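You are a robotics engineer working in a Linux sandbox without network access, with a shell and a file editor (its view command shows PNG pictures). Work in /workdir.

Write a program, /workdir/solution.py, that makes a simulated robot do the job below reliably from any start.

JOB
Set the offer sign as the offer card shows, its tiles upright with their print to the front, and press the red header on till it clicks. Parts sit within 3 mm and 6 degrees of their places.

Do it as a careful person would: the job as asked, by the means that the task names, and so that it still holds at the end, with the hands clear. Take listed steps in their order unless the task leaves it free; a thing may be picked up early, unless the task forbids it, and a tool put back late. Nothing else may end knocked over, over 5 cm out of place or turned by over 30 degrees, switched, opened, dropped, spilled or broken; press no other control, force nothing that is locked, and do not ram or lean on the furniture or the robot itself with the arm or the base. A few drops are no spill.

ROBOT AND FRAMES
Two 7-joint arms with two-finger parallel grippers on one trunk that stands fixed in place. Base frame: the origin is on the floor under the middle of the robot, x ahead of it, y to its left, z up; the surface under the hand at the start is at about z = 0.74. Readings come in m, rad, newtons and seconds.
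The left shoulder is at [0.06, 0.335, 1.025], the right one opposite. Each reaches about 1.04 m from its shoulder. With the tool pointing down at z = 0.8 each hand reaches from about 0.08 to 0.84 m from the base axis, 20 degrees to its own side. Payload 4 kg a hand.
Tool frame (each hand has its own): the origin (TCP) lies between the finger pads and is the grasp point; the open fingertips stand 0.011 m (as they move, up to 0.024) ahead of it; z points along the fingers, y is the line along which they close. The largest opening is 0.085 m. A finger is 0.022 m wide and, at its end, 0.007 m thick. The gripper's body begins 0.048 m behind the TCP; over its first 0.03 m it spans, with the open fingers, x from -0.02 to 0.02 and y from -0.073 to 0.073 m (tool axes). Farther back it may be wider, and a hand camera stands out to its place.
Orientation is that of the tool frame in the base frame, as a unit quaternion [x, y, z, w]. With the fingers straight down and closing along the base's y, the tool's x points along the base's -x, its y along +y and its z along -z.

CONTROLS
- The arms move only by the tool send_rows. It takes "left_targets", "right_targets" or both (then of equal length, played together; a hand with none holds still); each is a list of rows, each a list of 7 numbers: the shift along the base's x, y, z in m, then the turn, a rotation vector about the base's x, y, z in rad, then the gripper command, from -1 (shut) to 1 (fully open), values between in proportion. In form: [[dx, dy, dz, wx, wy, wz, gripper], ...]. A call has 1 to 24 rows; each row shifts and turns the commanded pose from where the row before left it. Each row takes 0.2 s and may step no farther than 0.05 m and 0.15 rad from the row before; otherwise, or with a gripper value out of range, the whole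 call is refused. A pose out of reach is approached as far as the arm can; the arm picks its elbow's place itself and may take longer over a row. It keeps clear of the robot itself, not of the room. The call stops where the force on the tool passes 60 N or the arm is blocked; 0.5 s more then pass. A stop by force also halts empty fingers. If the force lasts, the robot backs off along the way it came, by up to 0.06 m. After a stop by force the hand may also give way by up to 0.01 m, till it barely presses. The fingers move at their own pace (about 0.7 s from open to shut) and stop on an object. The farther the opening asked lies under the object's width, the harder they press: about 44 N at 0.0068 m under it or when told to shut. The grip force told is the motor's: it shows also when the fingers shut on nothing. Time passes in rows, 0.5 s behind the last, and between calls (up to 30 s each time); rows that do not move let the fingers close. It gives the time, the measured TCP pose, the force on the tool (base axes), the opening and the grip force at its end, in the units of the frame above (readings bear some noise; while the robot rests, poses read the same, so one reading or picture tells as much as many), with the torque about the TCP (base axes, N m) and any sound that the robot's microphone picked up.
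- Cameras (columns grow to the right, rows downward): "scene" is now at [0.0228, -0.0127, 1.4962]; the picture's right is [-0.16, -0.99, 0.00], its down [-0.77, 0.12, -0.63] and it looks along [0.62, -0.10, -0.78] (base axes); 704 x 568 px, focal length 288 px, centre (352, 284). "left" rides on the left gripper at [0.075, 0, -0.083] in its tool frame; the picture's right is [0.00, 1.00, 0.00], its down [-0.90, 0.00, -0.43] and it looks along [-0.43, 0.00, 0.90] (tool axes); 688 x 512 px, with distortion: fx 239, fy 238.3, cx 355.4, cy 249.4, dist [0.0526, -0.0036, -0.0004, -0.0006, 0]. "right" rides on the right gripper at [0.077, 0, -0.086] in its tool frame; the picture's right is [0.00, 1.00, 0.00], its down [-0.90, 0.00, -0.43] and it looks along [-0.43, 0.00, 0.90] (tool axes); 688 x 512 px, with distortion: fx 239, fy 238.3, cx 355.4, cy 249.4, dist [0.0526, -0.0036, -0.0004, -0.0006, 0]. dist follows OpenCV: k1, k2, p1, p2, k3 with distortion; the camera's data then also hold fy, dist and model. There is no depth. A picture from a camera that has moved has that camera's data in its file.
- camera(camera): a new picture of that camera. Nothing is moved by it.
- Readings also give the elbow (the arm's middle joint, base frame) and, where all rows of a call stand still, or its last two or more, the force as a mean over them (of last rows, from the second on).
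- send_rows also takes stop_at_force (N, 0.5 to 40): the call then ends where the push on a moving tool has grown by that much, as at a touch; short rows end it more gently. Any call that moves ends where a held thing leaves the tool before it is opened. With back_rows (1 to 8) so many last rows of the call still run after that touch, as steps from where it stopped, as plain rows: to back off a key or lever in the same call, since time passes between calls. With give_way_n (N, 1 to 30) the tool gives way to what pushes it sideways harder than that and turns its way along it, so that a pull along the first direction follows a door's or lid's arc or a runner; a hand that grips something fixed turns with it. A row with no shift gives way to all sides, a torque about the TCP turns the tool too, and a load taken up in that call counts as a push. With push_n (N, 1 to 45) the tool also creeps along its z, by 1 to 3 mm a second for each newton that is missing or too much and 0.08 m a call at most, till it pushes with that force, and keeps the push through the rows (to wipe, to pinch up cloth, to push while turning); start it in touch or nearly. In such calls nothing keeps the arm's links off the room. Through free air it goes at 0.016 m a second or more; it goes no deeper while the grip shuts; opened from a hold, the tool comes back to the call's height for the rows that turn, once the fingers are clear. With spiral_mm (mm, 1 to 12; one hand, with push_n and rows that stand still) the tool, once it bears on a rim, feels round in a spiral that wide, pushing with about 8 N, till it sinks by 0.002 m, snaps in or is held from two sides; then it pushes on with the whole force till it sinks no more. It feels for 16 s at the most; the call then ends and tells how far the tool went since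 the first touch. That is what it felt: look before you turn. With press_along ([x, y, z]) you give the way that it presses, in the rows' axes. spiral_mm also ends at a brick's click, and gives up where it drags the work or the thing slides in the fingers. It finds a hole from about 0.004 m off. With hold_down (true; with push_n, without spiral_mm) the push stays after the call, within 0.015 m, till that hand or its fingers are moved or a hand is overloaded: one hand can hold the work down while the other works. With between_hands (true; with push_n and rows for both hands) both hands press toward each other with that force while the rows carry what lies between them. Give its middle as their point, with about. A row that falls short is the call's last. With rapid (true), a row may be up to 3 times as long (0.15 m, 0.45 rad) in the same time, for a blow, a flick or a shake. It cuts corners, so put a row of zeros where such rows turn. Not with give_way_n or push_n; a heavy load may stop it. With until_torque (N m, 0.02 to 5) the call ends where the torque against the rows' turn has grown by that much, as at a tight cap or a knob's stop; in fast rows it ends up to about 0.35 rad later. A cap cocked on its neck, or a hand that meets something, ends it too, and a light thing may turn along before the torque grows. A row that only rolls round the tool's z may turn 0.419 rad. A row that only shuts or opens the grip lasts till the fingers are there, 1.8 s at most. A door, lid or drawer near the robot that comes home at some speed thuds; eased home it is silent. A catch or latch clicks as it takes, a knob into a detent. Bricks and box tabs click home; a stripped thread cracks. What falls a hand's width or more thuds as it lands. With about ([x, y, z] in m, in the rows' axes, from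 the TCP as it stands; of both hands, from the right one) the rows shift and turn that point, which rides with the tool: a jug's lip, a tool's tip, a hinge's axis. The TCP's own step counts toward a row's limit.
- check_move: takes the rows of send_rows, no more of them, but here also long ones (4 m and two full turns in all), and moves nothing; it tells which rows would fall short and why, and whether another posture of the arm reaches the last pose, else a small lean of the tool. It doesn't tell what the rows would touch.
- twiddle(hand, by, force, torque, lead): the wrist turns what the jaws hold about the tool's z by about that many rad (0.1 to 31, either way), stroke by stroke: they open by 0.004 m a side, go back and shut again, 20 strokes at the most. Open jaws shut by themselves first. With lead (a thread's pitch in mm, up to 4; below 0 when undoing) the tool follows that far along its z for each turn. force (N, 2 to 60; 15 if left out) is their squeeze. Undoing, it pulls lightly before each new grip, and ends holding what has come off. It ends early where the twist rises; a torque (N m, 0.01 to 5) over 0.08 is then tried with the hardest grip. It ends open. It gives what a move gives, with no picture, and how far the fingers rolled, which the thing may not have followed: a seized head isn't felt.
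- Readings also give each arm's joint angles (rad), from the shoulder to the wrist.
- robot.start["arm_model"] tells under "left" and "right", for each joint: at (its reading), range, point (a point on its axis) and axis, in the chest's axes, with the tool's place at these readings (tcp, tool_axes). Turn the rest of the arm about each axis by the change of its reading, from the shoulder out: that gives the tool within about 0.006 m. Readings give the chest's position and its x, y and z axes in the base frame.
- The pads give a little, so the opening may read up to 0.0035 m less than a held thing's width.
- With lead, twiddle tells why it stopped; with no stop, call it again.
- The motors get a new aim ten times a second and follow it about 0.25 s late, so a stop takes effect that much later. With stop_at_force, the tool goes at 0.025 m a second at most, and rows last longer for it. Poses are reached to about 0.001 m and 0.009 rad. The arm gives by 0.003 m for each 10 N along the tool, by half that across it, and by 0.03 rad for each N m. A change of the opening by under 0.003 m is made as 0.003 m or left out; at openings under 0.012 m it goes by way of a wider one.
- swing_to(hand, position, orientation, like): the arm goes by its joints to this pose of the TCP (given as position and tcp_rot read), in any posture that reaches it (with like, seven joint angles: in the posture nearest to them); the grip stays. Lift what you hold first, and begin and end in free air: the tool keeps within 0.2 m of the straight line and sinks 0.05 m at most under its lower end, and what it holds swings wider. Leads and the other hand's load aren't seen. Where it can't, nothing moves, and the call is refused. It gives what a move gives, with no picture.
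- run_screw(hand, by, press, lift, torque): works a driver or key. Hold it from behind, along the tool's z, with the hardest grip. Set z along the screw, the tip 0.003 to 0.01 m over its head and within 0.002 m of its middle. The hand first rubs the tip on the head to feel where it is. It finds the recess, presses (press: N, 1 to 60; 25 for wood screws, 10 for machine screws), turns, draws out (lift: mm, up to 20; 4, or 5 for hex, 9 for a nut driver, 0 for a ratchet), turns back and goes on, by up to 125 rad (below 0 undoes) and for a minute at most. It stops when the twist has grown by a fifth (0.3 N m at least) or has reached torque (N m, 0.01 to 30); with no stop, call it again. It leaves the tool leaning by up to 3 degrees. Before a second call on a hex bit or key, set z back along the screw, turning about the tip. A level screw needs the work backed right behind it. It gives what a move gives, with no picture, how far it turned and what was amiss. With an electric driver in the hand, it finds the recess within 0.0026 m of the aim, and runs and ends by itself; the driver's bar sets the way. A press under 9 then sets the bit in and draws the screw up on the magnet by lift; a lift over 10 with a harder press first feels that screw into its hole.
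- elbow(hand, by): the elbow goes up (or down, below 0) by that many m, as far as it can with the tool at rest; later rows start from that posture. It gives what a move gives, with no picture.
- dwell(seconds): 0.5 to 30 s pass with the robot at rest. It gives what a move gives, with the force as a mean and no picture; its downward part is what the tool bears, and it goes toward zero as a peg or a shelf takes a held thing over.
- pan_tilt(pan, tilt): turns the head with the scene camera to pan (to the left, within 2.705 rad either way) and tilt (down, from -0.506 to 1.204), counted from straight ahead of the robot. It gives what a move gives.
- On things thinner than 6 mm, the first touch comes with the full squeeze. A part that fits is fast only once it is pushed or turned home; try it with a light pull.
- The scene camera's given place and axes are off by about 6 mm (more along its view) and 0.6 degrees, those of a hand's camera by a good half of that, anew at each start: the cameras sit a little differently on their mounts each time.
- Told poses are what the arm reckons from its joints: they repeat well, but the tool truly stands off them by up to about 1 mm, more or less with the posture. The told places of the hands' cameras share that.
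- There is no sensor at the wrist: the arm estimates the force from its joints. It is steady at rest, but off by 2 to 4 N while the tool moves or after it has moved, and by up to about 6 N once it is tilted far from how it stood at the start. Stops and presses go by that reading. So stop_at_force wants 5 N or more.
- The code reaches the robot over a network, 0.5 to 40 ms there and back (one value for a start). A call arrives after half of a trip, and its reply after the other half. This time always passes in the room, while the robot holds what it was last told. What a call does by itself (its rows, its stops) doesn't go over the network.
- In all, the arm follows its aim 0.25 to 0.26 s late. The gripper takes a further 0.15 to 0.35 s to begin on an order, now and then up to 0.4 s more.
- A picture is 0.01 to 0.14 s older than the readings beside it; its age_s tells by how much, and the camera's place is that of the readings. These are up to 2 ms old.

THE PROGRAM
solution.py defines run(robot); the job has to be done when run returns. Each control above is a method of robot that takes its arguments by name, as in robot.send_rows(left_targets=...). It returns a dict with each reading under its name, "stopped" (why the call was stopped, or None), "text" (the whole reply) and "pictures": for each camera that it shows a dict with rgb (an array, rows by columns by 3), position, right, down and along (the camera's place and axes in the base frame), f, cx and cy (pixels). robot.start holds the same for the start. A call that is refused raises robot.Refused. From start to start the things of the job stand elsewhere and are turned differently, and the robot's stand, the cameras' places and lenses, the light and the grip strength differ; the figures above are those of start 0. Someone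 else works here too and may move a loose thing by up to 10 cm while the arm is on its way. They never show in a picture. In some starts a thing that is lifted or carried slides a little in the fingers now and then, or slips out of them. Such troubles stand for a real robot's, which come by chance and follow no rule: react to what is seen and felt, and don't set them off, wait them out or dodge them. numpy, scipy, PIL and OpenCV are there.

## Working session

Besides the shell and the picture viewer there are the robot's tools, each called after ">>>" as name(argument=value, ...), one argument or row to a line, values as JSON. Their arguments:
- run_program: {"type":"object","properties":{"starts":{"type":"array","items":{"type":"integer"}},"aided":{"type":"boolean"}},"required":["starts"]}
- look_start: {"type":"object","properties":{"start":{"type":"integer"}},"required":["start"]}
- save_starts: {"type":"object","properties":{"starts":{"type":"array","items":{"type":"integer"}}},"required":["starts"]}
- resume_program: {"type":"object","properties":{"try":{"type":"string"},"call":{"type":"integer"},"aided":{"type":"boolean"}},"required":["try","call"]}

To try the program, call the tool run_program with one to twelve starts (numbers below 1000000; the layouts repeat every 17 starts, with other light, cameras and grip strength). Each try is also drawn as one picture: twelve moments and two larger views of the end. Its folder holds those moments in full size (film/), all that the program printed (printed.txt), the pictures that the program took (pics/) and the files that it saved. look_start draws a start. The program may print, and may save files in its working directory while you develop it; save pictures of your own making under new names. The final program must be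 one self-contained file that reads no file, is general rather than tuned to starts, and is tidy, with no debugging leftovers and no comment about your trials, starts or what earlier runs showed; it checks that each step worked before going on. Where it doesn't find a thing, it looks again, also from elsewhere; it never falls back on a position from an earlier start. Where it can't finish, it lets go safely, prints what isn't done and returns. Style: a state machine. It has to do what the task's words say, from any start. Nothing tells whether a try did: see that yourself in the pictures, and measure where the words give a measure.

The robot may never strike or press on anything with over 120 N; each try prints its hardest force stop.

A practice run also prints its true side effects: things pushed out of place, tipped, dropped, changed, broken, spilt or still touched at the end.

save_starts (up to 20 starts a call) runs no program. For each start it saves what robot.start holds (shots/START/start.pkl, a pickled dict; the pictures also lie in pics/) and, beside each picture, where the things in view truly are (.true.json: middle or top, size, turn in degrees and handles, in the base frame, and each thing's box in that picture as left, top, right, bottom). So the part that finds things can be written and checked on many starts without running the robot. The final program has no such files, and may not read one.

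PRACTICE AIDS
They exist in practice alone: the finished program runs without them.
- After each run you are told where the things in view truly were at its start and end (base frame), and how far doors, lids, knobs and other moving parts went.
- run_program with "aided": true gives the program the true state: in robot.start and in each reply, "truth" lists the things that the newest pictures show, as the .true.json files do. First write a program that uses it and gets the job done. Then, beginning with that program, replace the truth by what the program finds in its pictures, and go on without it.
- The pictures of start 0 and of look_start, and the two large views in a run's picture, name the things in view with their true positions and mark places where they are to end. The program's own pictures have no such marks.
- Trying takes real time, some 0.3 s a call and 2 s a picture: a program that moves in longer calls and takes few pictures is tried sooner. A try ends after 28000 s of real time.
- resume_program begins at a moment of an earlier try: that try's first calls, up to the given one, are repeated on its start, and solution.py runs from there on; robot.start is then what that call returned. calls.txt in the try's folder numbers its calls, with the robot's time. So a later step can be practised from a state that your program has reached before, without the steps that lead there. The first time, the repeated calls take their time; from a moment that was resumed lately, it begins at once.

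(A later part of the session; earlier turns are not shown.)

View /workdir/pics/a.png

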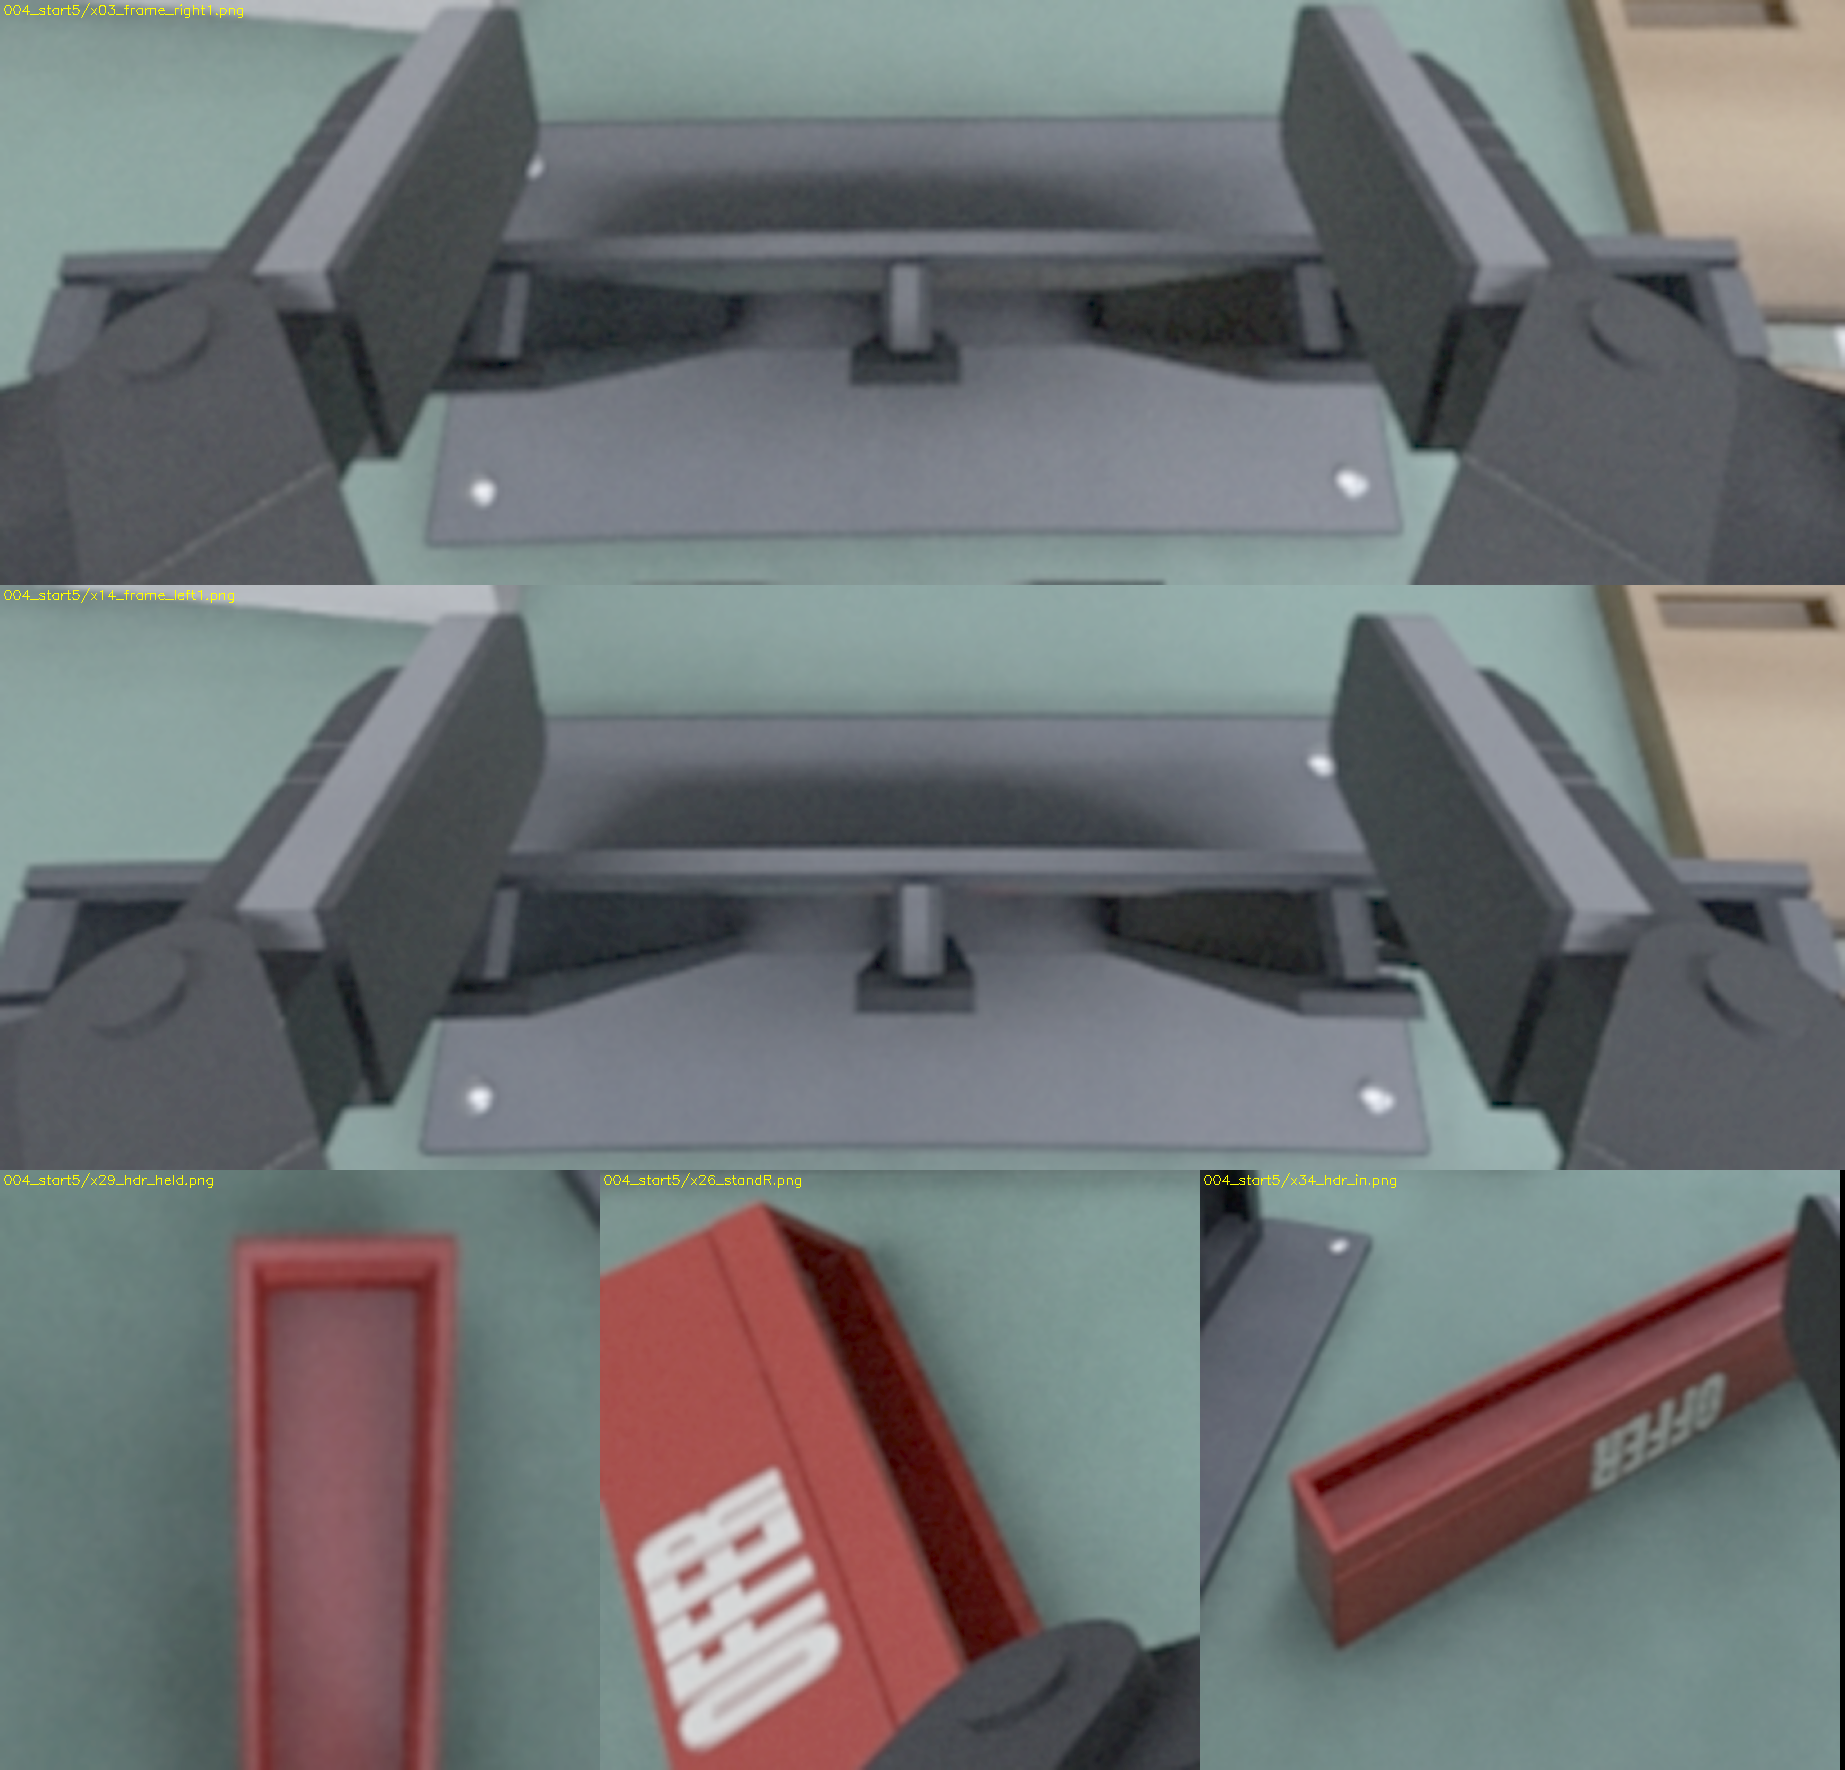

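```bash
cd /workdir; cat > dev/geo.py <<'EOF'
import pickle,glob,math,numpy as np,cv2
from scipy.spatial.transform import Rotation as Rot
from scipy.optimize import least_squares
from scipy import ndimage
np.set_printoptions(precision=4,suppress=True,linewidth=200)
def pose(v):
    T=np.eye(4); T[:3,:3]=Rot.from_rotvec(v[3:6]).as_matrix(); T[:3,3]=v[:3]; return T
def ap(T,P): return P@T[:3,:3].T+T[:3,3]
def camT(pic):
    T=np.eye(4); R=np.c_[pic['right'],pic['down'],pic['along']]; u,_,vt=np.linalg.svd(R); T[:3,:3]=u@vt; T[:3,3]=pic['position']; return T
def toolT(r,h):
    T=np.eye(4); T[:3,:3]=Rot.from_quat(r[h+'_tcp_rot']).as_matrix(); T[:3,3]=r[h+'_position']; return T
def proj(pic,Pc):
    z=np.maximum(Pc[...,2],1e-3); x=Pc[...,0]/z; y=Pc[...,1]/z
    if 'dist' in pic:
        k1,k2,p1,p2,k3=pic['dist']; r=np.minimum(x*x+y*y,6); g=1+k1*r+k2*r*r+k3*r**3
        x,y=x*g+2*p1*x*y+p2*(r+2*x*x), y*g+p1*(r+2*y*y)+2*p2*x*y
    return np.stack([pic['f']*x+pic['cx'],pic.get('fy',pic['f'])*y+pic['cy']],-1)
def rays(pic,uv):
    K=np.array([[pic['f'],0,pic['cx']],[0,pic.get('fy',pic['f']),pic['cy']],[0,0,1]])
    p=cv2.undistortPointsIter(np.array(uv,float).reshape(-1,1,2),K,np.array(pic.get('dist',[0]*5),float),None,None,(3,40,1e-9)).reshape(-1,2)
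    return np.c_[p,np.ones(len(p))]
def hidden(P,eye,boxes,shr=0.0003):
    d=eye-P; d[np.abs(d)<1e-9]=1e-9; out=np.zeros(len(P),bool)
    for lo,hi in boxes:
        a=(np.array(lo)+shr-P)/d; b=(np.array(hi)-shr-P)/d
        t0=np.minimum(a,b).max(1); t1=np.maximum(a,b).min(1)
        out|=(t1>np.maximum(t0,0))&(t0<1)
    return out
def search(img,uv,n,rng):
    s=np.arange(-rng-1,rng+1.01,0.25); t=np.c_[-n[:,1],n[:,0]]
    prof=0
    for k in (-1.5,-.5,.5,1.5):
        q=(uv[:,None]+s[None,:,None]*n[:,None]+k*t[:,None]).astype(np.float32)
        prof=prof+cv2.remap(img,q[...,0],q[...,1],cv2.INTER_CUBIC,borderMode=cv2.BORDER_REPLICATE)/4
    g=ndimage.gaussian_filter1d(prof,2.5,axis=1,order=1,mode='nearest')*4
    m=np.linalg.norm(g,axis=2)
    pk=np.zeros_like(m); pk[:,3:-3]=m[:,3:-3]*((m[:,3:-3]>=m[:,2:-4])&(m[:,3:-3]>m[:,4:-2]))
    i=np.argmax(pk*np.exp(-0.5*(s/(0.7*rng))**2),1); r=np.arange(len(uv)); i=np.clip(i,1,len(s)-2)
    a,b,c=m[r,i-1],m[r,i],m[r,i+1]
    off=s[i]+0.25*np.clip(0.5*(a-c)/np.minimum(a-2*b+c,-1e-9),-1,1)
    return off,pk[r,i]
def gripmask(shape=(512,688)):
    m=np.zeros(shape,np.uint8)
    L=np.array([(235,272),(285,272),(285,335),(258,385),(268,405),(280,390),(355,390),(355,512),(0,512),(0,465),(115,350),(175,335)])
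    Rr=L.copy(); Rr[:,0]=2*355-L[:,0]; Rr[:,0]=np.minimum(Rr[:,0],700)
    cv2.fillPoly(m,[L],1); cv2.fillPoly(m,[Rr],1)
    return cv2.dilate(m,np.ones((9,25),np.uint8))
EOF
cat > dev/ba.py <<'EOF'
import sys; sys.path.insert(0,'dev')
from geo import *
S0=dict(Wb=.12,Df=.055,Db=.055,tb=.005,Wf=.1045,hs=.016,nb=.009,nf=-.009,H=.156,Hl=.156,ni=.0055,nl=-.0055,pitch=.05,wl=.006,wo=.0945,td=.0015,Wi=.0985)
def model(s):
    g=type('o',(),s); E=[]; B=[]
    def e(a,b,name): E.append((np.array(a,float),np.array(b,float),name))
    # object: x depth away, y left, z up
    B.append(([-g.Df,-g.Wb,0],[g.Db,g.Wb,g.tb]))
    B.append(([g.nf,-g.Wf,0],[g.nb,g.Wf,g.hs]))
    B.append(([g.ni,-g.Wf,0],[g.nb,g.Wf,g.H]))
    for k in (-1,0,1):
        B.append(([g.nl,k*g.pitch-g.td,0],[g.ni,k*g.pitch+g.td,g.H])); B.append(([g.nf,k*g.pitch-g.wl,0],[g.nl,k*g.pitch+g.wl,g.Hl]))
        for sg in (-1,1): e([g.nf,k*g.pitch+sg*g.wl,g.hs+.01],[g.nf,k*g.pitch+sg*g.wl,g.Hl-.003],'lip')
        e([g.nf,k*g.pitch-g.wl*.6,g.Hl],[g.nf,k*g.pitch+g.wl*.6,g.Hl],'liptop')
        for sg in (-1,1): e([g.nl*.6,k*g.pitch+sg*g.td,g.H],[g.ni*.6,k*g.pitch+sg*g.td,g.H],'div')
    for sg in (-1,1):
        B.append(([g.nl,min(sg*g.Wi,sg*g.Wf),0],[g.ni,max(sg*g.Wi,sg*g.Wf),g.H])); B.append(([g.nf,min(sg*g.wo,sg*g.Wf),0],[g.nl,max(sg*g.wo,sg*g.Wf),g.Hl]))
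        e([g.nf,sg*g.Wf,g.hs],[g.nf,sg*g.Wf,g.Hl-.003],'side'); e([g.nf,sg*g.wo,g.hs+.01],[g.nf,sg*g.wo,g.Hl-.003],'lipo')
        e([g.nl*.7,sg*g.Wf,g.H],[g.ni*.7,sg*g.Wf,g.H],'topside'); e([g.nl*.6,sg*g.Wi,g.H],[g.ni*.6,sg*g.Wi,g.H],'topin')
        e([-g.Df+.003,sg*g.Wb,g.tb],[g.Db-.003,sg*g.Wb,g.tb],'baseside')
    e([g.nb,-g.Wf+.002,g.H],[g.nb,g.Wf-.002,g.H],'backtop')
    e([g.Db,-g.Wb+.003,g.tb],[g.Db,g.Wb-.003,g.tb],'baseback'); e([-g.Df,-g.Wb+.003,0],[-g.Df,g.Wb-.003,0],'basefront0'); e([-g.Df,-g.Wb+.003,g.tb],[-g.Df,g.Wb-.003,g.tb],'basefront1')
    e([g.nf,-g.Wf+.003,g.tb],[g.nf,g.Wf-.003,g.tb],'sillfoot')
    for k in (-1.5,-.5,.5,1.5):
        e([g.nf,k*g.pitch-.015,g.hs],[g.nf,k*g.pitch+.015,g.hs],'silltop'); e([g.ni,k*g.pitch-.015,g.hs],[g.ni,k*g.pitch+.015,g.hs],'sillback'); e([g.ni,k*g.pitch-.018,g.H-.001],[g.ni,k*g.pitch+.018,g.H-.001],'backin')
    return E,B
views=[]
for run,pat,fi in (('004_start5','x*frame*.pkl',0),('003_start0','x*frame*.pkl',1)):
    for f in sorted(glob.glob(f'runs/{run}/{pat}')):
        d=pickle.load(open(f,'rb')); h='left' if 'left' in f else 'right'
        img=(255*(d['pic']['rgb']/255.)**0.6).astype(np.float32)
        views.append(dict(f=f,pic=d['pic'],T=camT(d['pic']),img=img,cam=(0 if h=='right' else 1) if fi==0 else 2,fr=fi,tool=toolT(d['last'],h)))
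GM=gripmask()
free=[k for k in S0 if k not in('nl',)]
def unpack(x):
    s=dict(S0); s.update({k:x[i] for i,k in enumerate(free)}); s['nl']=-s['ni']; n=len(free)
    fr=[pose([*x[n+4*i:n+4*i+3],0,0,x[n+4*i+3]]) for i in range(2)]; n+=8
    dl=[pose(x[n+6*i:n+6*i+6]) for i in range(3)]; n+=18
    return s,fr,dl,x[n:].reshape(-1,6)
if __name__=='__main__':
    # initial from the screws / corners
    x=np.r_[[S0[k] for k in free],[.79,-.06,.74,0],[.675,-.095,.74,0],np.zeros(18),np.zeros(6*len(views))]
    if len(sys.argv)>1: x=np.load('dev/ba.npy')
    x0=x.copy()
    def draw(x,idx,name,M=None):
        s,fr,dl,pv=unpack(x); E,B=model(s); ims=[]
        for i in idx:
            v=views[i]; C=np.linalg.inv(v['T']@dl[v['cam']]@pose(pv[i]))@fr[v['fr']]
            im=cv2.resize(v['img'][:,:,::-1].astype(np.uint8),None,fx=3,fy=3,interpolation=cv2.INTER_CUBIC); al=[]
            for a,b,_ in E:
                P=a+np.linspace(0,1,max(3,int(np.linalg.norm(b-a)/.003)))[:,None]*(b-a); P=P[~hidden(P,np.linalg.inv(C)[:3,3],B)]
                for u in proj(v['pic'],ap(C,P)): cv2.circle(im,tuple(np.round((u+.5)*3-.5).astype(int)),1,(0,0,255),-1); al.append(u)
            c=np.clip(np.median(al,0)*3,[480,300],[688*3-480,512*3-300]).astype(int); ims.append(im[c[1]-300:c[1]+300,c[0]-480:c[0]+480])
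        cv2.imwrite(name,np.vstack([np.hstack(ims[k:k+2]) for k in range(0,len(ims),2)]))
    sched=[(14,0),(10,0),(7,1),(5,1),(3,2),(2.5,2),(2,2),(1.5,2)] if len(sys.argv)==1 else [(2,2),(1.5,2)]
    for rng,lev in sched:
        s,fr,dl,pv=unpack(x); E,B=model(s); M=[]
        for i,v in enumerate(views):
            C=np.linalg.inv(v['T']@dl[v['cam']]@pose(pv[i]))@fr[v['fr']]; eye=np.linalg.inv(C)[:3,3]; ei=[];ts=[]
            for j,(a,b,nm) in enumerate(E):
                if lev==0 and nm not in('side','baseside','backtop','baseback','basefront0'): continue
                if lev==1 and nm not in('side','baseside','backtop','baseback','basefront0','lip','sillfoot'): continue
                if nm=='basefront1' and eye[0]>-.2: continue
                L=np.linalg.norm(np.diff(proj(v['pic'],ap(C,np.array([a,b]))),axis=0)); k=int(np.clip(L/6,1,25))
                if L<4: continue
                ei+=[j]*k; ts+=list((np.arange(k)+.5)/k)
            ei=np.array(ei); ts=np.array(ts); A=np.array([e[0] for e in E]); Bb=np.array([e[1] for e in E])
            P=A[ei]+ts[:,None]*(Bb-A)[ei]; uv=proj(v['pic'],ap(C,P)); t=proj(v['pic'],ap(C,P+1e-3*(Bb-A)[ei]))-uv; t/=np.linalg.norm(t,axis=1)[:,None]; n=np.c_[-t[:,1],t[:,0]]
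            ok=(uv>8).all(1)&(uv<[680,504]).all(1)&~hidden(P,eye,B); ok[ok]=GM[uv[ok,1].astype(int),uv[ok,0].astype(int)]==0
            if ok.sum()<5: M.append(None); continue
            off,st=search(v['img'],uv[ok],n[ok],rng); g=st>3
            M.append((ei[ok][g],ts[ok][g],(uv[ok]+off[:,None]*n[ok])[g],n[ok][g],np.minimum(st[g]/12,1)))
        def res(x,parts=False):
            s,fr,dl,pv=unpack(x); E,B=model(s); A=np.array([e[0] for e in E]); Bb=np.array([e[1] for e in E]); r=[]
            for i,v in enumerate(views):
                if M[i] is None: continue
                ei,ts,q,n,w=M[i]; C=np.linalg.inv(v['T']@dl[v['cam']]@pose(pv[i]))@fr[v['fr']]
                r.append(((proj(v['pic'],ap(C,A[ei]+ts[:,None]*(Bb-A)[ei]))-q)*n).sum(1)*w)
            if parts: return r
            r=np.concatenate(r); c=rng/4; r=np.sign(r)*c*np.sqrt(np.log1p((r/c)**2))/.5
            nf=len(free)
            return np.r_[r,(pv/np.array([.0004]*3+[.001]*3)).ravel()*(3 if lev<2 else 1),(x[:nf]-[S0[k] for k in free])/.004,(x[[nf+2,nf+6]]-.74)/.0005,x[nf+8:nf+26]/np.tile([.004]*3+[.008]*3,3)]
        sol=least_squares(res,x,x_scale=.001,max_nfev=6); x=sol.x
        print(rng,np.median(np.abs(np.concatenate(res(x,True)))),{k:round(float(v)*1000,1) for k,v in unpack(x)[0].items()},x[len(free):len(free)+26],flush=True)
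    np.save('dev/ba.npy',x); print(unpack(x)[3]*1000)
    draw(x,[0,1,4,9,23,24],'pics/a.png')
EOF
time python3 dev/ba.py
```

```text
14 1.359787042982965 {'Wb': 124.2, 'Df': 58.8, 'Db': 52.0, 'tb': -3.2, 'Wf': 109.6, 'hs': 42.6, 'nb': 11.6, 'nf': -5.0, 'H': 167.7, 'Hl': 139.1, 'ni': 5.5, 'nl': -5.5, 'pitch': 50.0, 'wl': 6.0, 'wo': 94.5, 'td': 1.5, 'Wi': 98.5} [ 0.769  -0.0625  0.7336 -0.0093  0.6677 -0.1031  0.7415  0.0397  0.0018  0.0139 -0.0169  0.0161  0.0099  0.0037  0.002   0.0118 -0.0117  0.0053  0.0098  0.0076 -0.0046  0.0039 -0.0101  0.0224
  0.0281 -0.0177]
10 0.6470318889769174 {'Wb': 113.9, 'Df': 57.7, 'Db': 50.7, 'tb': 2.9, 'Wf': 105.4, 'hs': 16.0, 'nb': 17.1, 'nf': -9.0, 'H': 153.3, 'Hl': 156.0, 'ni': 5.5, 'nl': -5.5, 'pitch': 50.0, 'wl': 6.0, 'wo': 94.5, 'td': 1.5, 'Wi': 98.5} [ 0.7451 -0.0526  0.7382  0.0007  0.6554 -0.1551  0.7402  0.0095 -0.0029  0.033  -0.0228  0.0164 -0.0075 -0.0023  0.0134  0.0336 -0.0157  0.0195 -0.003   0.0015  0.0045 -0.0027  0.0067  0.0639
  0.0187 -0.0037]
7 0.9435908725311799 {'Wb': 122.6, 'Df': 56.2, 'Db': 44.2, 'tb': -4.5, 'Wf': 107.8, 'hs': 35.1, 'nb': 18.1, 'nf': -6.4, 'H': 161.6, 'Hl': 172.5, 'ni': 5.5, 'nl': -5.5, 'pitch': 53.6, 'wl': 7.0, 'wo': 94.5, 'td': 1.5, 'Wi': 98.5} [ 0.7419 -0.0581  0.7343  0.0015  0.6464 -0.1574  0.7376  0.0029  0.0014  0.0287 -0.0301 -0.0025 -0.0006 -0.0009  0.0148  0.0301 -0.0228  0.0056  0.0072 -0.0048  0.0037 -0.0087 -0.0028  0.05
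  0.0187  0.0096]
5 0.8215457447916346 {'Wb': 119.7, 'Df': 55.5, 'Db': 42.5, 'tb': -1.9, 'Wf': 108.9, 'hs': 15.7, 'nb': 18.5, 'nf': -5.6, 'H': 159.3, 'Hl': 153.1, 'ni': 5.5, 'nl': -5.5, 'pitch': 54.4, 'wl': 7.3, 'wo': 94.5, 'td': 1.5, 'Wi': 98.5} [ 0.744  -0.0593  0.7362 -0.0036  0.6504 -0.1583  0.7387  0.0121  0.0026  0.0284 -0.0275  0.0046  0.0005  0.0049  0.0149  0.0291 -0.0203  0.0086  0.0052  0.0011  0.0048 -0.0048 -0.0001  0.0551
  0.0106 -0.0033]
3 0.4551671255397214 {'Wb': 117.3, 'Df': 55.4, 'Db': 42.8, 'tb': 17.2, 'Wf': 108.9, 'hs': 16.7, 'nb': 18.1, 'nf': -5.7, 'H': 157.9, 'Hl': 150.9, 'ni': 4.7, 'nl': -4.7, 'pitch': 54.2, 'wl': 7.2, 'wo': 95.3, 'td': 1.6, 'Wi': 98.6} [ 0.7478 -0.0571  0.7386 -0.0047  0.6522 -0.1586  0.7396  0.018  -0.0012  0.0247 -0.0242  0.0009  0.0063  0.0064  0.0129  0.0256 -0.0177  0.0065  0.0003  0.0044  0.0036 -0.0041  0.0015  0.0543
  0.0145 -0.0084]
2.5 0.37898914198877176 {'Wb': 118.3, 'Df': 55.6, 'Db': 41.3, 'tb': 15.8, 'Wf': 109.6, 'hs': 18.7, 'nb': 19.2, 'nf': -4.7, 'H': 157.0, 'Hl': 150.1, 'ni': 5.6, 'nl': -5.6, 'pitch': 54.5, 'wl': 7.2, 'wo': 95.9, 'td': 2.1, 'Wi': 99.1} [ 0.7478 -0.057   0.7396 -0.0027  0.6515 -0.1598  0.7398  0.0156 -0.0009  0.0226 -0.0231 -0.0057  0.0035  0.0051  0.0132  0.0237 -0.0166  0.0014 -0.0022  0.0031  0.0036 -0.0041  0.0013  0.0546
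  0.0107 -0.0069]
2 0.2799483630992818 {'Wb': 118.7, 'Df': 55.8, 'Db': 41.3, 'tb': 16.0, 'Wf': 110.0, 'hs': 17.3, 'nb': 19.3, 'nf': -4.8, 'H': 157.5, 'Hl': 149.9, 'ni': 5.5, 'nl': -5.5, 'pitch': 54.7, 'wl': 7.2, 'wo': 96.2, 'td': 1.9, 'Wi': 99.2} [ 0.7478 -0.0577  0.7393 -0.0018  0.6514 -0.1602  0.7398  0.0139 -0.0008  0.0226 -0.0237 -0.0051  0.0044  0.0053  0.0139  0.0232 -0.017  -0.0004 -0.0037  0.0025  0.0038 -0.0038  0.0004  0.0552
  0.009  -0.0066]
1.5 0.23943548983573487 {'Wb': 118.9, 'Df': 55.9, 'Db': 41.3, 'tb': 15.7, 'Wf': 110.0, 'hs': 15.8, 'nb': 19.3, 'nf': -4.8, 'H': 157.3, 'Hl': 149.7, 'ni': 5.5, 'nl': -5.5, 'pitch': 54.6, 'wl': 7.1, 'wo': 96.2, 'td': 2.0, 'Wi': 99.3} [ 0.7479 -0.0579  0.7393 -0.0016  0.6513 -0.16    0.7399  0.0106 -0.0005  0.0223 -0.0236 -0.006   0.0033  0.0052  0.0138  0.0228 -0.0169 -0.0017 -0.0031  0.0023  0.0042 -0.0033  0.0003  0.057
  0.0077 -0.0052]
[[ 0.2467 -1.6907 -0.1577  2.3294  0.4344  0.191 ]
 [ 0.0246  0.2922 -0.2157 -0.1378  0.0236 -0.0727]
 [ 0.0096  0.418  -0.053   0.0977 -0.0057 -0.0855]
 [-0.0186 -0.0099 -0.1292 -0.9983 -0.0792  0.0539]
 [ 0.1927 -0.209  -0.2399 -0.7945  0.2142  0.0176]
 [ 0.0408  0.2661  0.0295 -1.08    0.0178 -0.172 ]
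 [-0.1876 -0.1492 -0.0687  0.0616 -0.2725  0.4265]
 [-0.7894  0.8293  0.0976  0.0062 -1.2833 -0.1566]
 [-0.0805  0.3194 -0.2137 -0.1446  0.008   0.3128]
 [ 0.5594  0.1581  0.7164  0.5664  0.9939 -0.4342]
 [ 0.      0.     -0.     -0.      0.      0.    ]
 [-0.1037 -1.3356 -0.0034  2.3091 -0.101   0.2467]
 [ 0.0311  0.432  -0.1175 -0.1479  0.0439  0.0441]
 [ 0.2445  0.0578 -0.3119 -0.0013  0.4009 -0.3612]
 [ 0.1306 -0.1235 -0.0665 -0.5204  0.1664 -0.2038]
 [ 0.2437 -0.2399 -0.3235 -0.981   0.5591  0.2193]
 [ 0.0015  1.4958 -0.2989 -3.0076  0.0472  0.1369]
 [-0.3187  0.4295  0.1639  0.3087 -1.1785  0.0201]
 [ 0.3013 -1.2013  0.4948  2.3001  0.5577  0.0889]
 [-0.4959  0.3276 -0.539  -0.3723 -0.8675  0.1261]
 [ 0.1035  0.3848  0.8333  0.0858  0.323  -0.2819]
 [ 0.      0.      0.     -0.      0.      0.    ]
 [-0.3159 -0.1393 -0.3089  0.674  -0.6863 -0.1901]
 [ 0.4793 -0.8871  0.0844  0.8368  0.8813  0.063 ]
 [ 0.0235  1.0156  0.031  -0.6188  0.0529 -0.407 ]
 [ 0.1066 -0.0578  0.0097  0.0006  0.1022  1.1905]
 [-0.2517  0.036   0.1895 -0.002  -0.2299 -0.7371]]
real	0m18.405s
user	0m23.479s
sys	0m0.320s
```

View /workdir/pics/a.png

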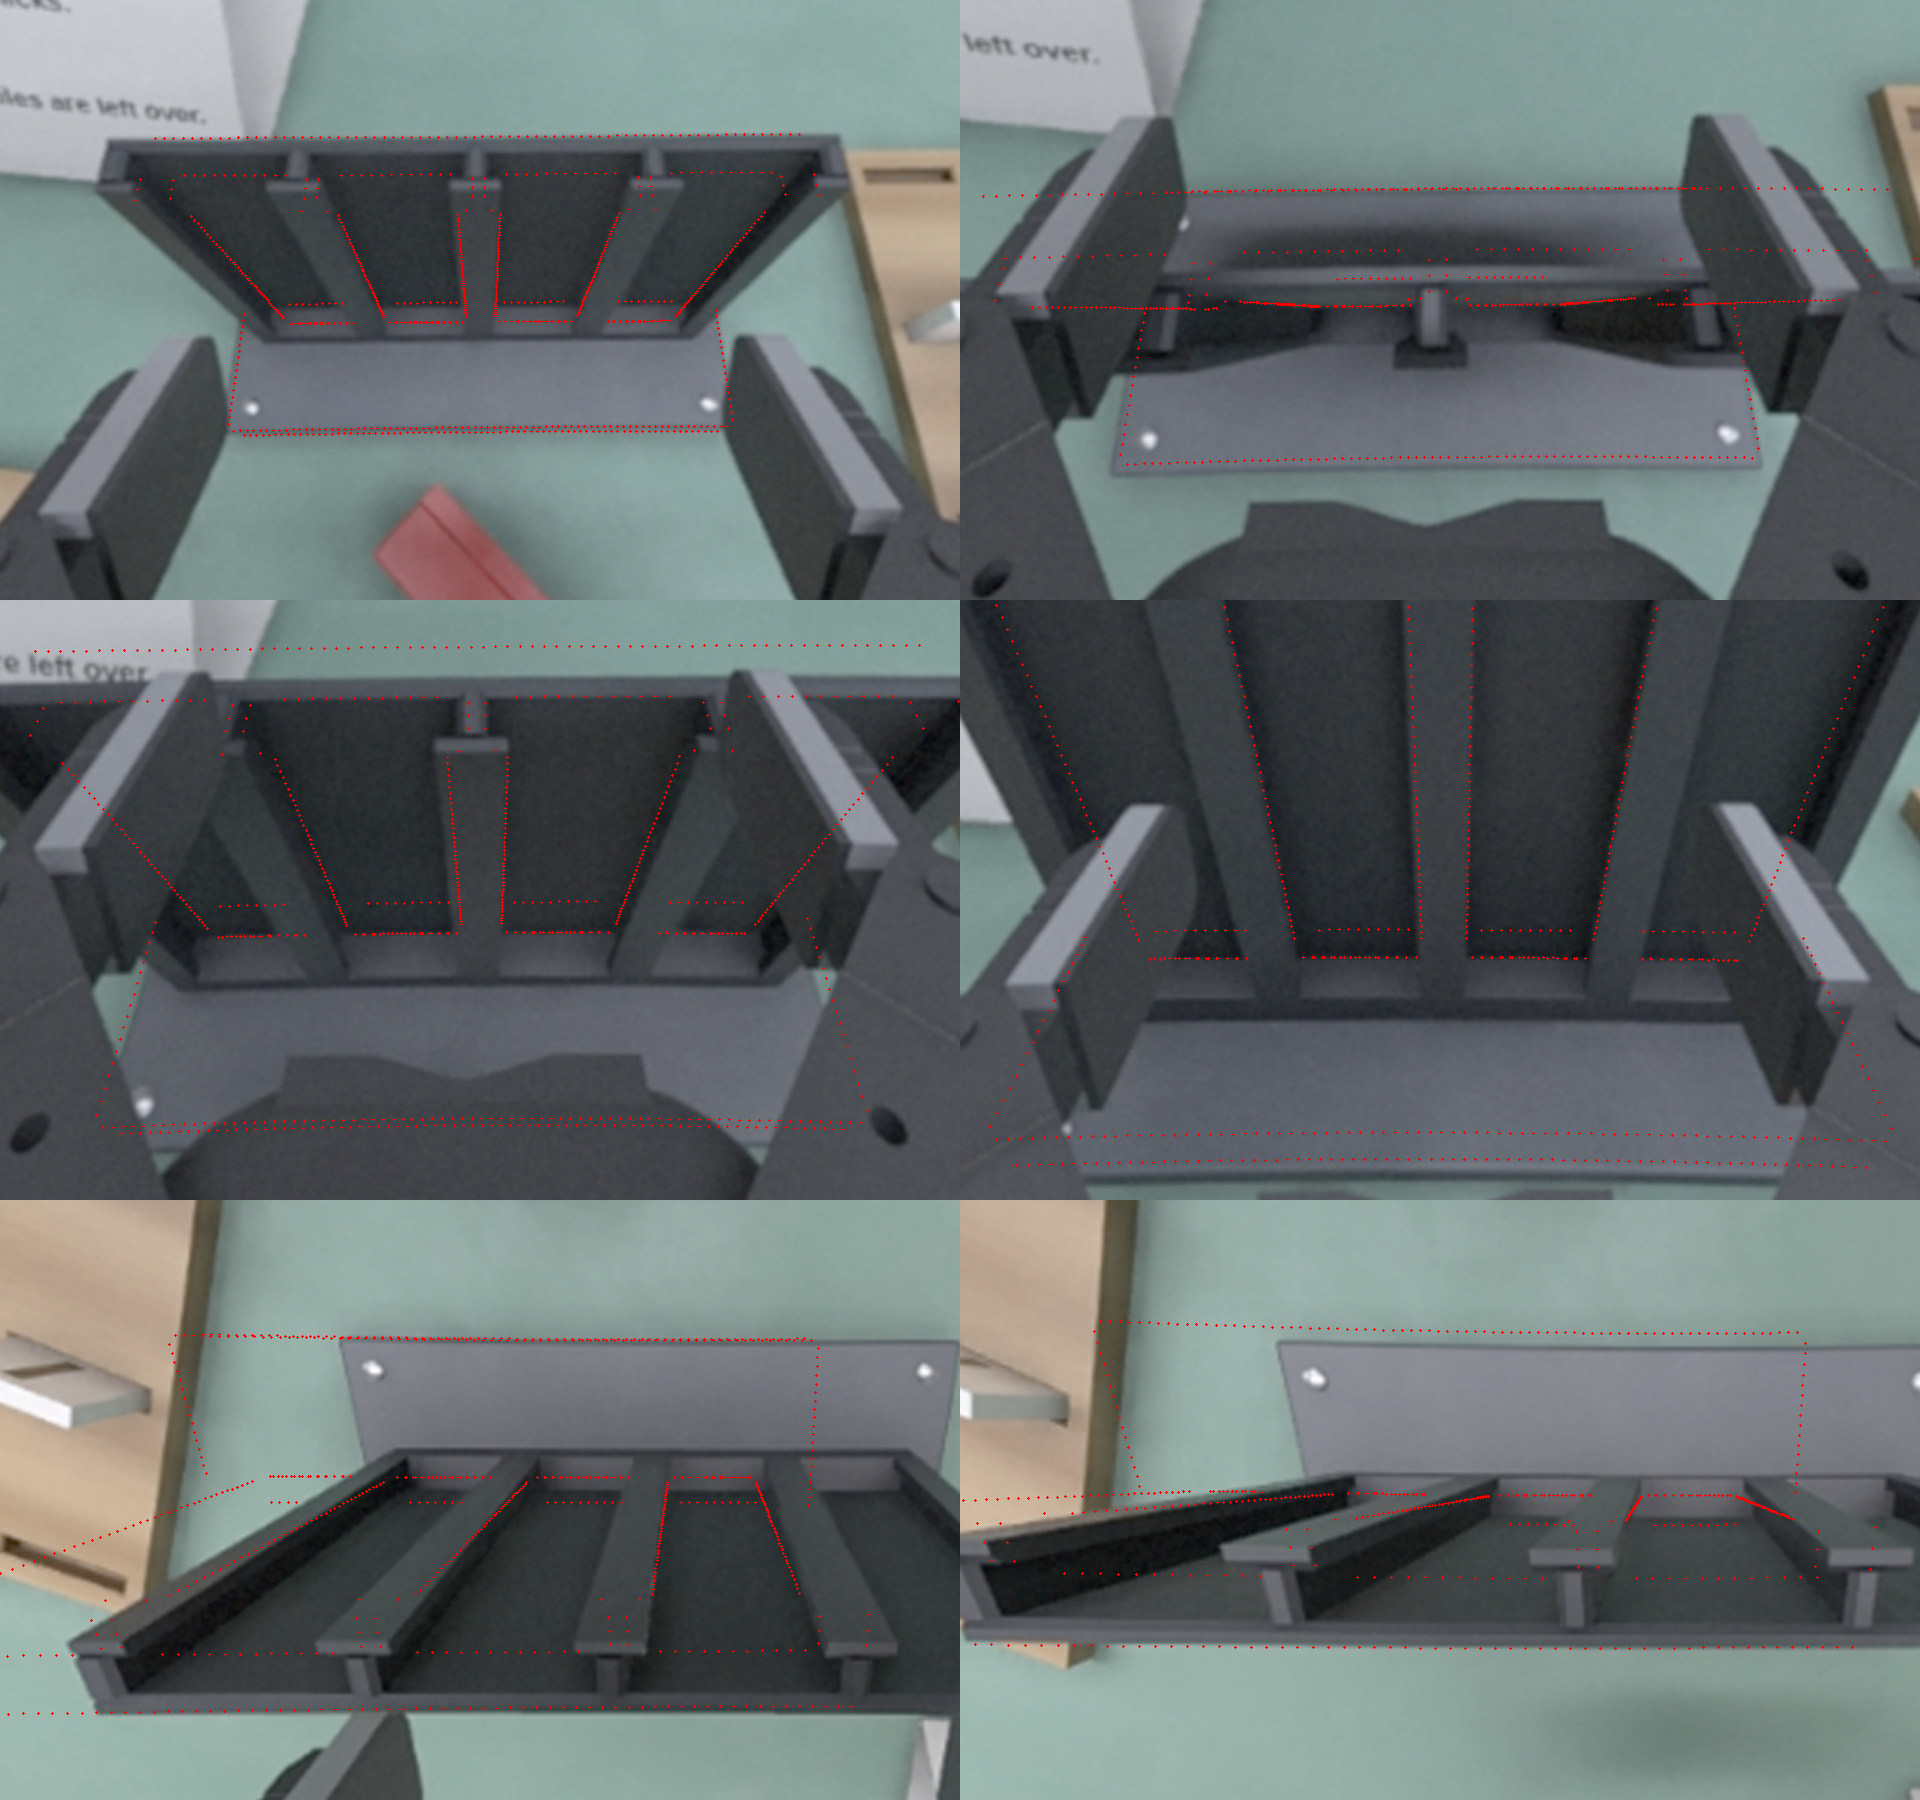

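```bash
cd /workdir; cat > dev/tri.py <<'EOF'
import sys; sys.path.insert(0,'dev')
from geo import *
def L(f): 
    d=pickle.load(open(glob.glob(f)[0],'rb')); return d['pic']
def hit(pic,uv,z):
    T=camT(pic); d=rays(pic,[uv])[0]@T[:3,:3].T; return T[:3,3]+d*(z-T[2,3])/d[2]
def tri(obs):
    A=0;b=0
    for pic,uv in obs:
        T=camT(pic); d=rays(pic,[uv])[0]@T[:3,:3].T; d/=np.linalg.norm(d); M=np.eye(3)-np.outer(d,d); A=A+M; b=b+M@T[:3,3]
    return np.linalg.solve(A,b)
a=L('runs/003_start0/x03*pkl'); b=L('runs/003_start0/x04*pkl'); c=L('runs/003_start0/x05*pkl')
B=lambda x,y:(90+x/4-.4,180+(y-520)/4-.4); C=lambda x,y:(90+x/4-.4,120+y/4-.4)
for nm,p,q in [('backL',(263,938),(125,348)),('backR',(1626,944),(1733,354)),('lipL',(228,852),(67,219)),('lipR',(1650,852),(1770,228)),('lipc1',(902,848),(880,231)),('lipc2',(998,848),(995,232)),('lip1a',(560,849),(468,227)),('lip3b',(1332,850),(1390,229)),('div1',(618,890),(545,290)),('div2',(950,890),(935,295)),('div3',(1278,890),(1322,295))]:
    print(nm,tri([(b,B(*p)),(c,C(*q))]))
for uv in [(339/1.3,267/1.3),(555/1.3,267/1.3)]: print(hit(a,uv,.745))
a=L('runs/004_start5/x03*pkl')
for uv in [(150+428/4.5,290+545/4.5),(150+1402/4.5,290+530/4.5),(150+900/4.5,290+120/4.5)]: print(hit(a,uv,.745))
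EOF
python3 dev/tri.py
```

```text
backL [ 0.675  -0.2188  0.9152]
backR [ 0.6741 -0.007   0.9191]
lipL [ 0.6582 -0.2158  0.918 ]
lipR [ 0.6582 -0.007   0.9183]
lipc1 [ 0.658  -0.1185  0.9175]
lipc2 [ 0.6581 -0.1039  0.9175]
lip1a [ 0.6582 -0.1695  0.9174]
lip3b [ 0.6576 -0.0539  0.919 ]
div1 [ 0.6663 -0.1631  0.9157]
div2 [ 0.6665 -0.112   0.9157]
div3 [ 0.6666 -0.0604  0.9156]
[ 0.6166 -0.2302  0.745 ]
[0.6163 0.0098 0.745 ]
[0.7207 0.0608 0.745 ]
[ 0.7227 -0.1767  0.745 ]
[ 0.8193 -0.053   0.745 ]
```

```bash
cd /workdir; python3 - <<'EOF'
s=open('dev/ba.py').read()
s=s.replace("S0=dict(Wb=.12,Df=.055,Db=.055,tb=.005,Wf=.1045,hs=.016,nb=.009,nf=-.009,H=.156,Hl=.156,ni=.0055,nl=-.0055,pitch=.05,wl=.006,wo=.0945,td=.0015,Wi=.0985)","S0=dict(Wb=.12,Df=.05,Db=.05,tb=.005,Wf=.105,hs=.016,nb=.0085,nf=-.0085,H=.176,Hl=.177,ni=.0055,nl=-.0055,pitch=.051,wl=.007,wo=.095,td=.002,Wi=.100)")
s=s.replace("[.79,-.06,.74,0],[.675,-.095,.74,0]","[.771,-.058,.74,0.0],[.6665,-.112,.74,0]")
s=s.replace("sched=[(14,0),(10,0),(7,1),(5,1),(3,2),(2.5,2),(2,2),(1.5,2)]","sched=[(10,0),(7,0),(5,1),(4,1),(3,2),(2.5,2),(2,2),(1.5,2)]")
s=s.replace("(x[:nf]-[S0[k] for k in free])/.004","(x[:nf]-[S0[k] for k in free])/(.00005 if lev==0 else .0003 if lev==1 else .002)")
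s=s.replace("draw(x,[0,1,4,9,23,24],'pics/a.png')","draw(x,[0,1,9,24],'pics/a.png')").replace("print(unpack(x)[3]*1000)","print(np.std(unpack(x)[3]*1000,0))")
open('dev/ba.py','w').write(s)
EOF
python3 dev/ba.py | tail -5
```

```text
2 0.1768860757103064 {'Wb': 119.7, 'Df': 50.3, 'Db': 50.3, 'tb': 6.4, 'Wf': 105.5, 'hs': 20.2, 'nb': 8.9, 'nf': -8.3, 'H': 174.5, 'Hl': 175.3, 'ni': 4.7, 'nl': -4.7, 'pitch': 51.3, 'wl': 7.2, 'wo': 95.5, 'td': 1.5, 'Wi': 101.1} [ 0.7714 -0.0585  0.7408  0.0017  0.6707 -0.1097  0.7402 -0.0006  0.0008 -0.0014 -0.001  -0.001   0.0056  0.002  -0.0018 -0.0019  0.0059  0.0009 -0.0013 -0.0003  0.0021  0.0027  0.0038 -0.0011
 -0.0017 -0.001 ]
1.5 0.15490006172505225 {'Wb': 119.8, 'Df': 50.3, 'Db': 50.3, 'tb': 6.3, 'Wf': 105.6, 'hs': 20.6, 'nb': 9.0, 'nf': -8.2, 'H': 174.5, 'Hl': 174.6, 'ni': 4.6, 'nl': -4.6, 'pitch': 51.3, 'wl': 7.2, 'wo': 95.5, 'td': 1.5, 'Wi': 101.2} [ 0.7712 -0.059   0.7407  0.0025  0.6707 -0.1098  0.7402 -0.0003  0.0015 -0.0014 -0.0012 -0.0017  0.004   0.0015 -0.0013 -0.0019  0.0058  0.0006 -0.0016 -0.0007  0.002   0.0026  0.0038 -0.0016
 -0.0016 -0.0014]
[0.2041 0.2659 0.263  0.5242 0.3972 0.4205]
```

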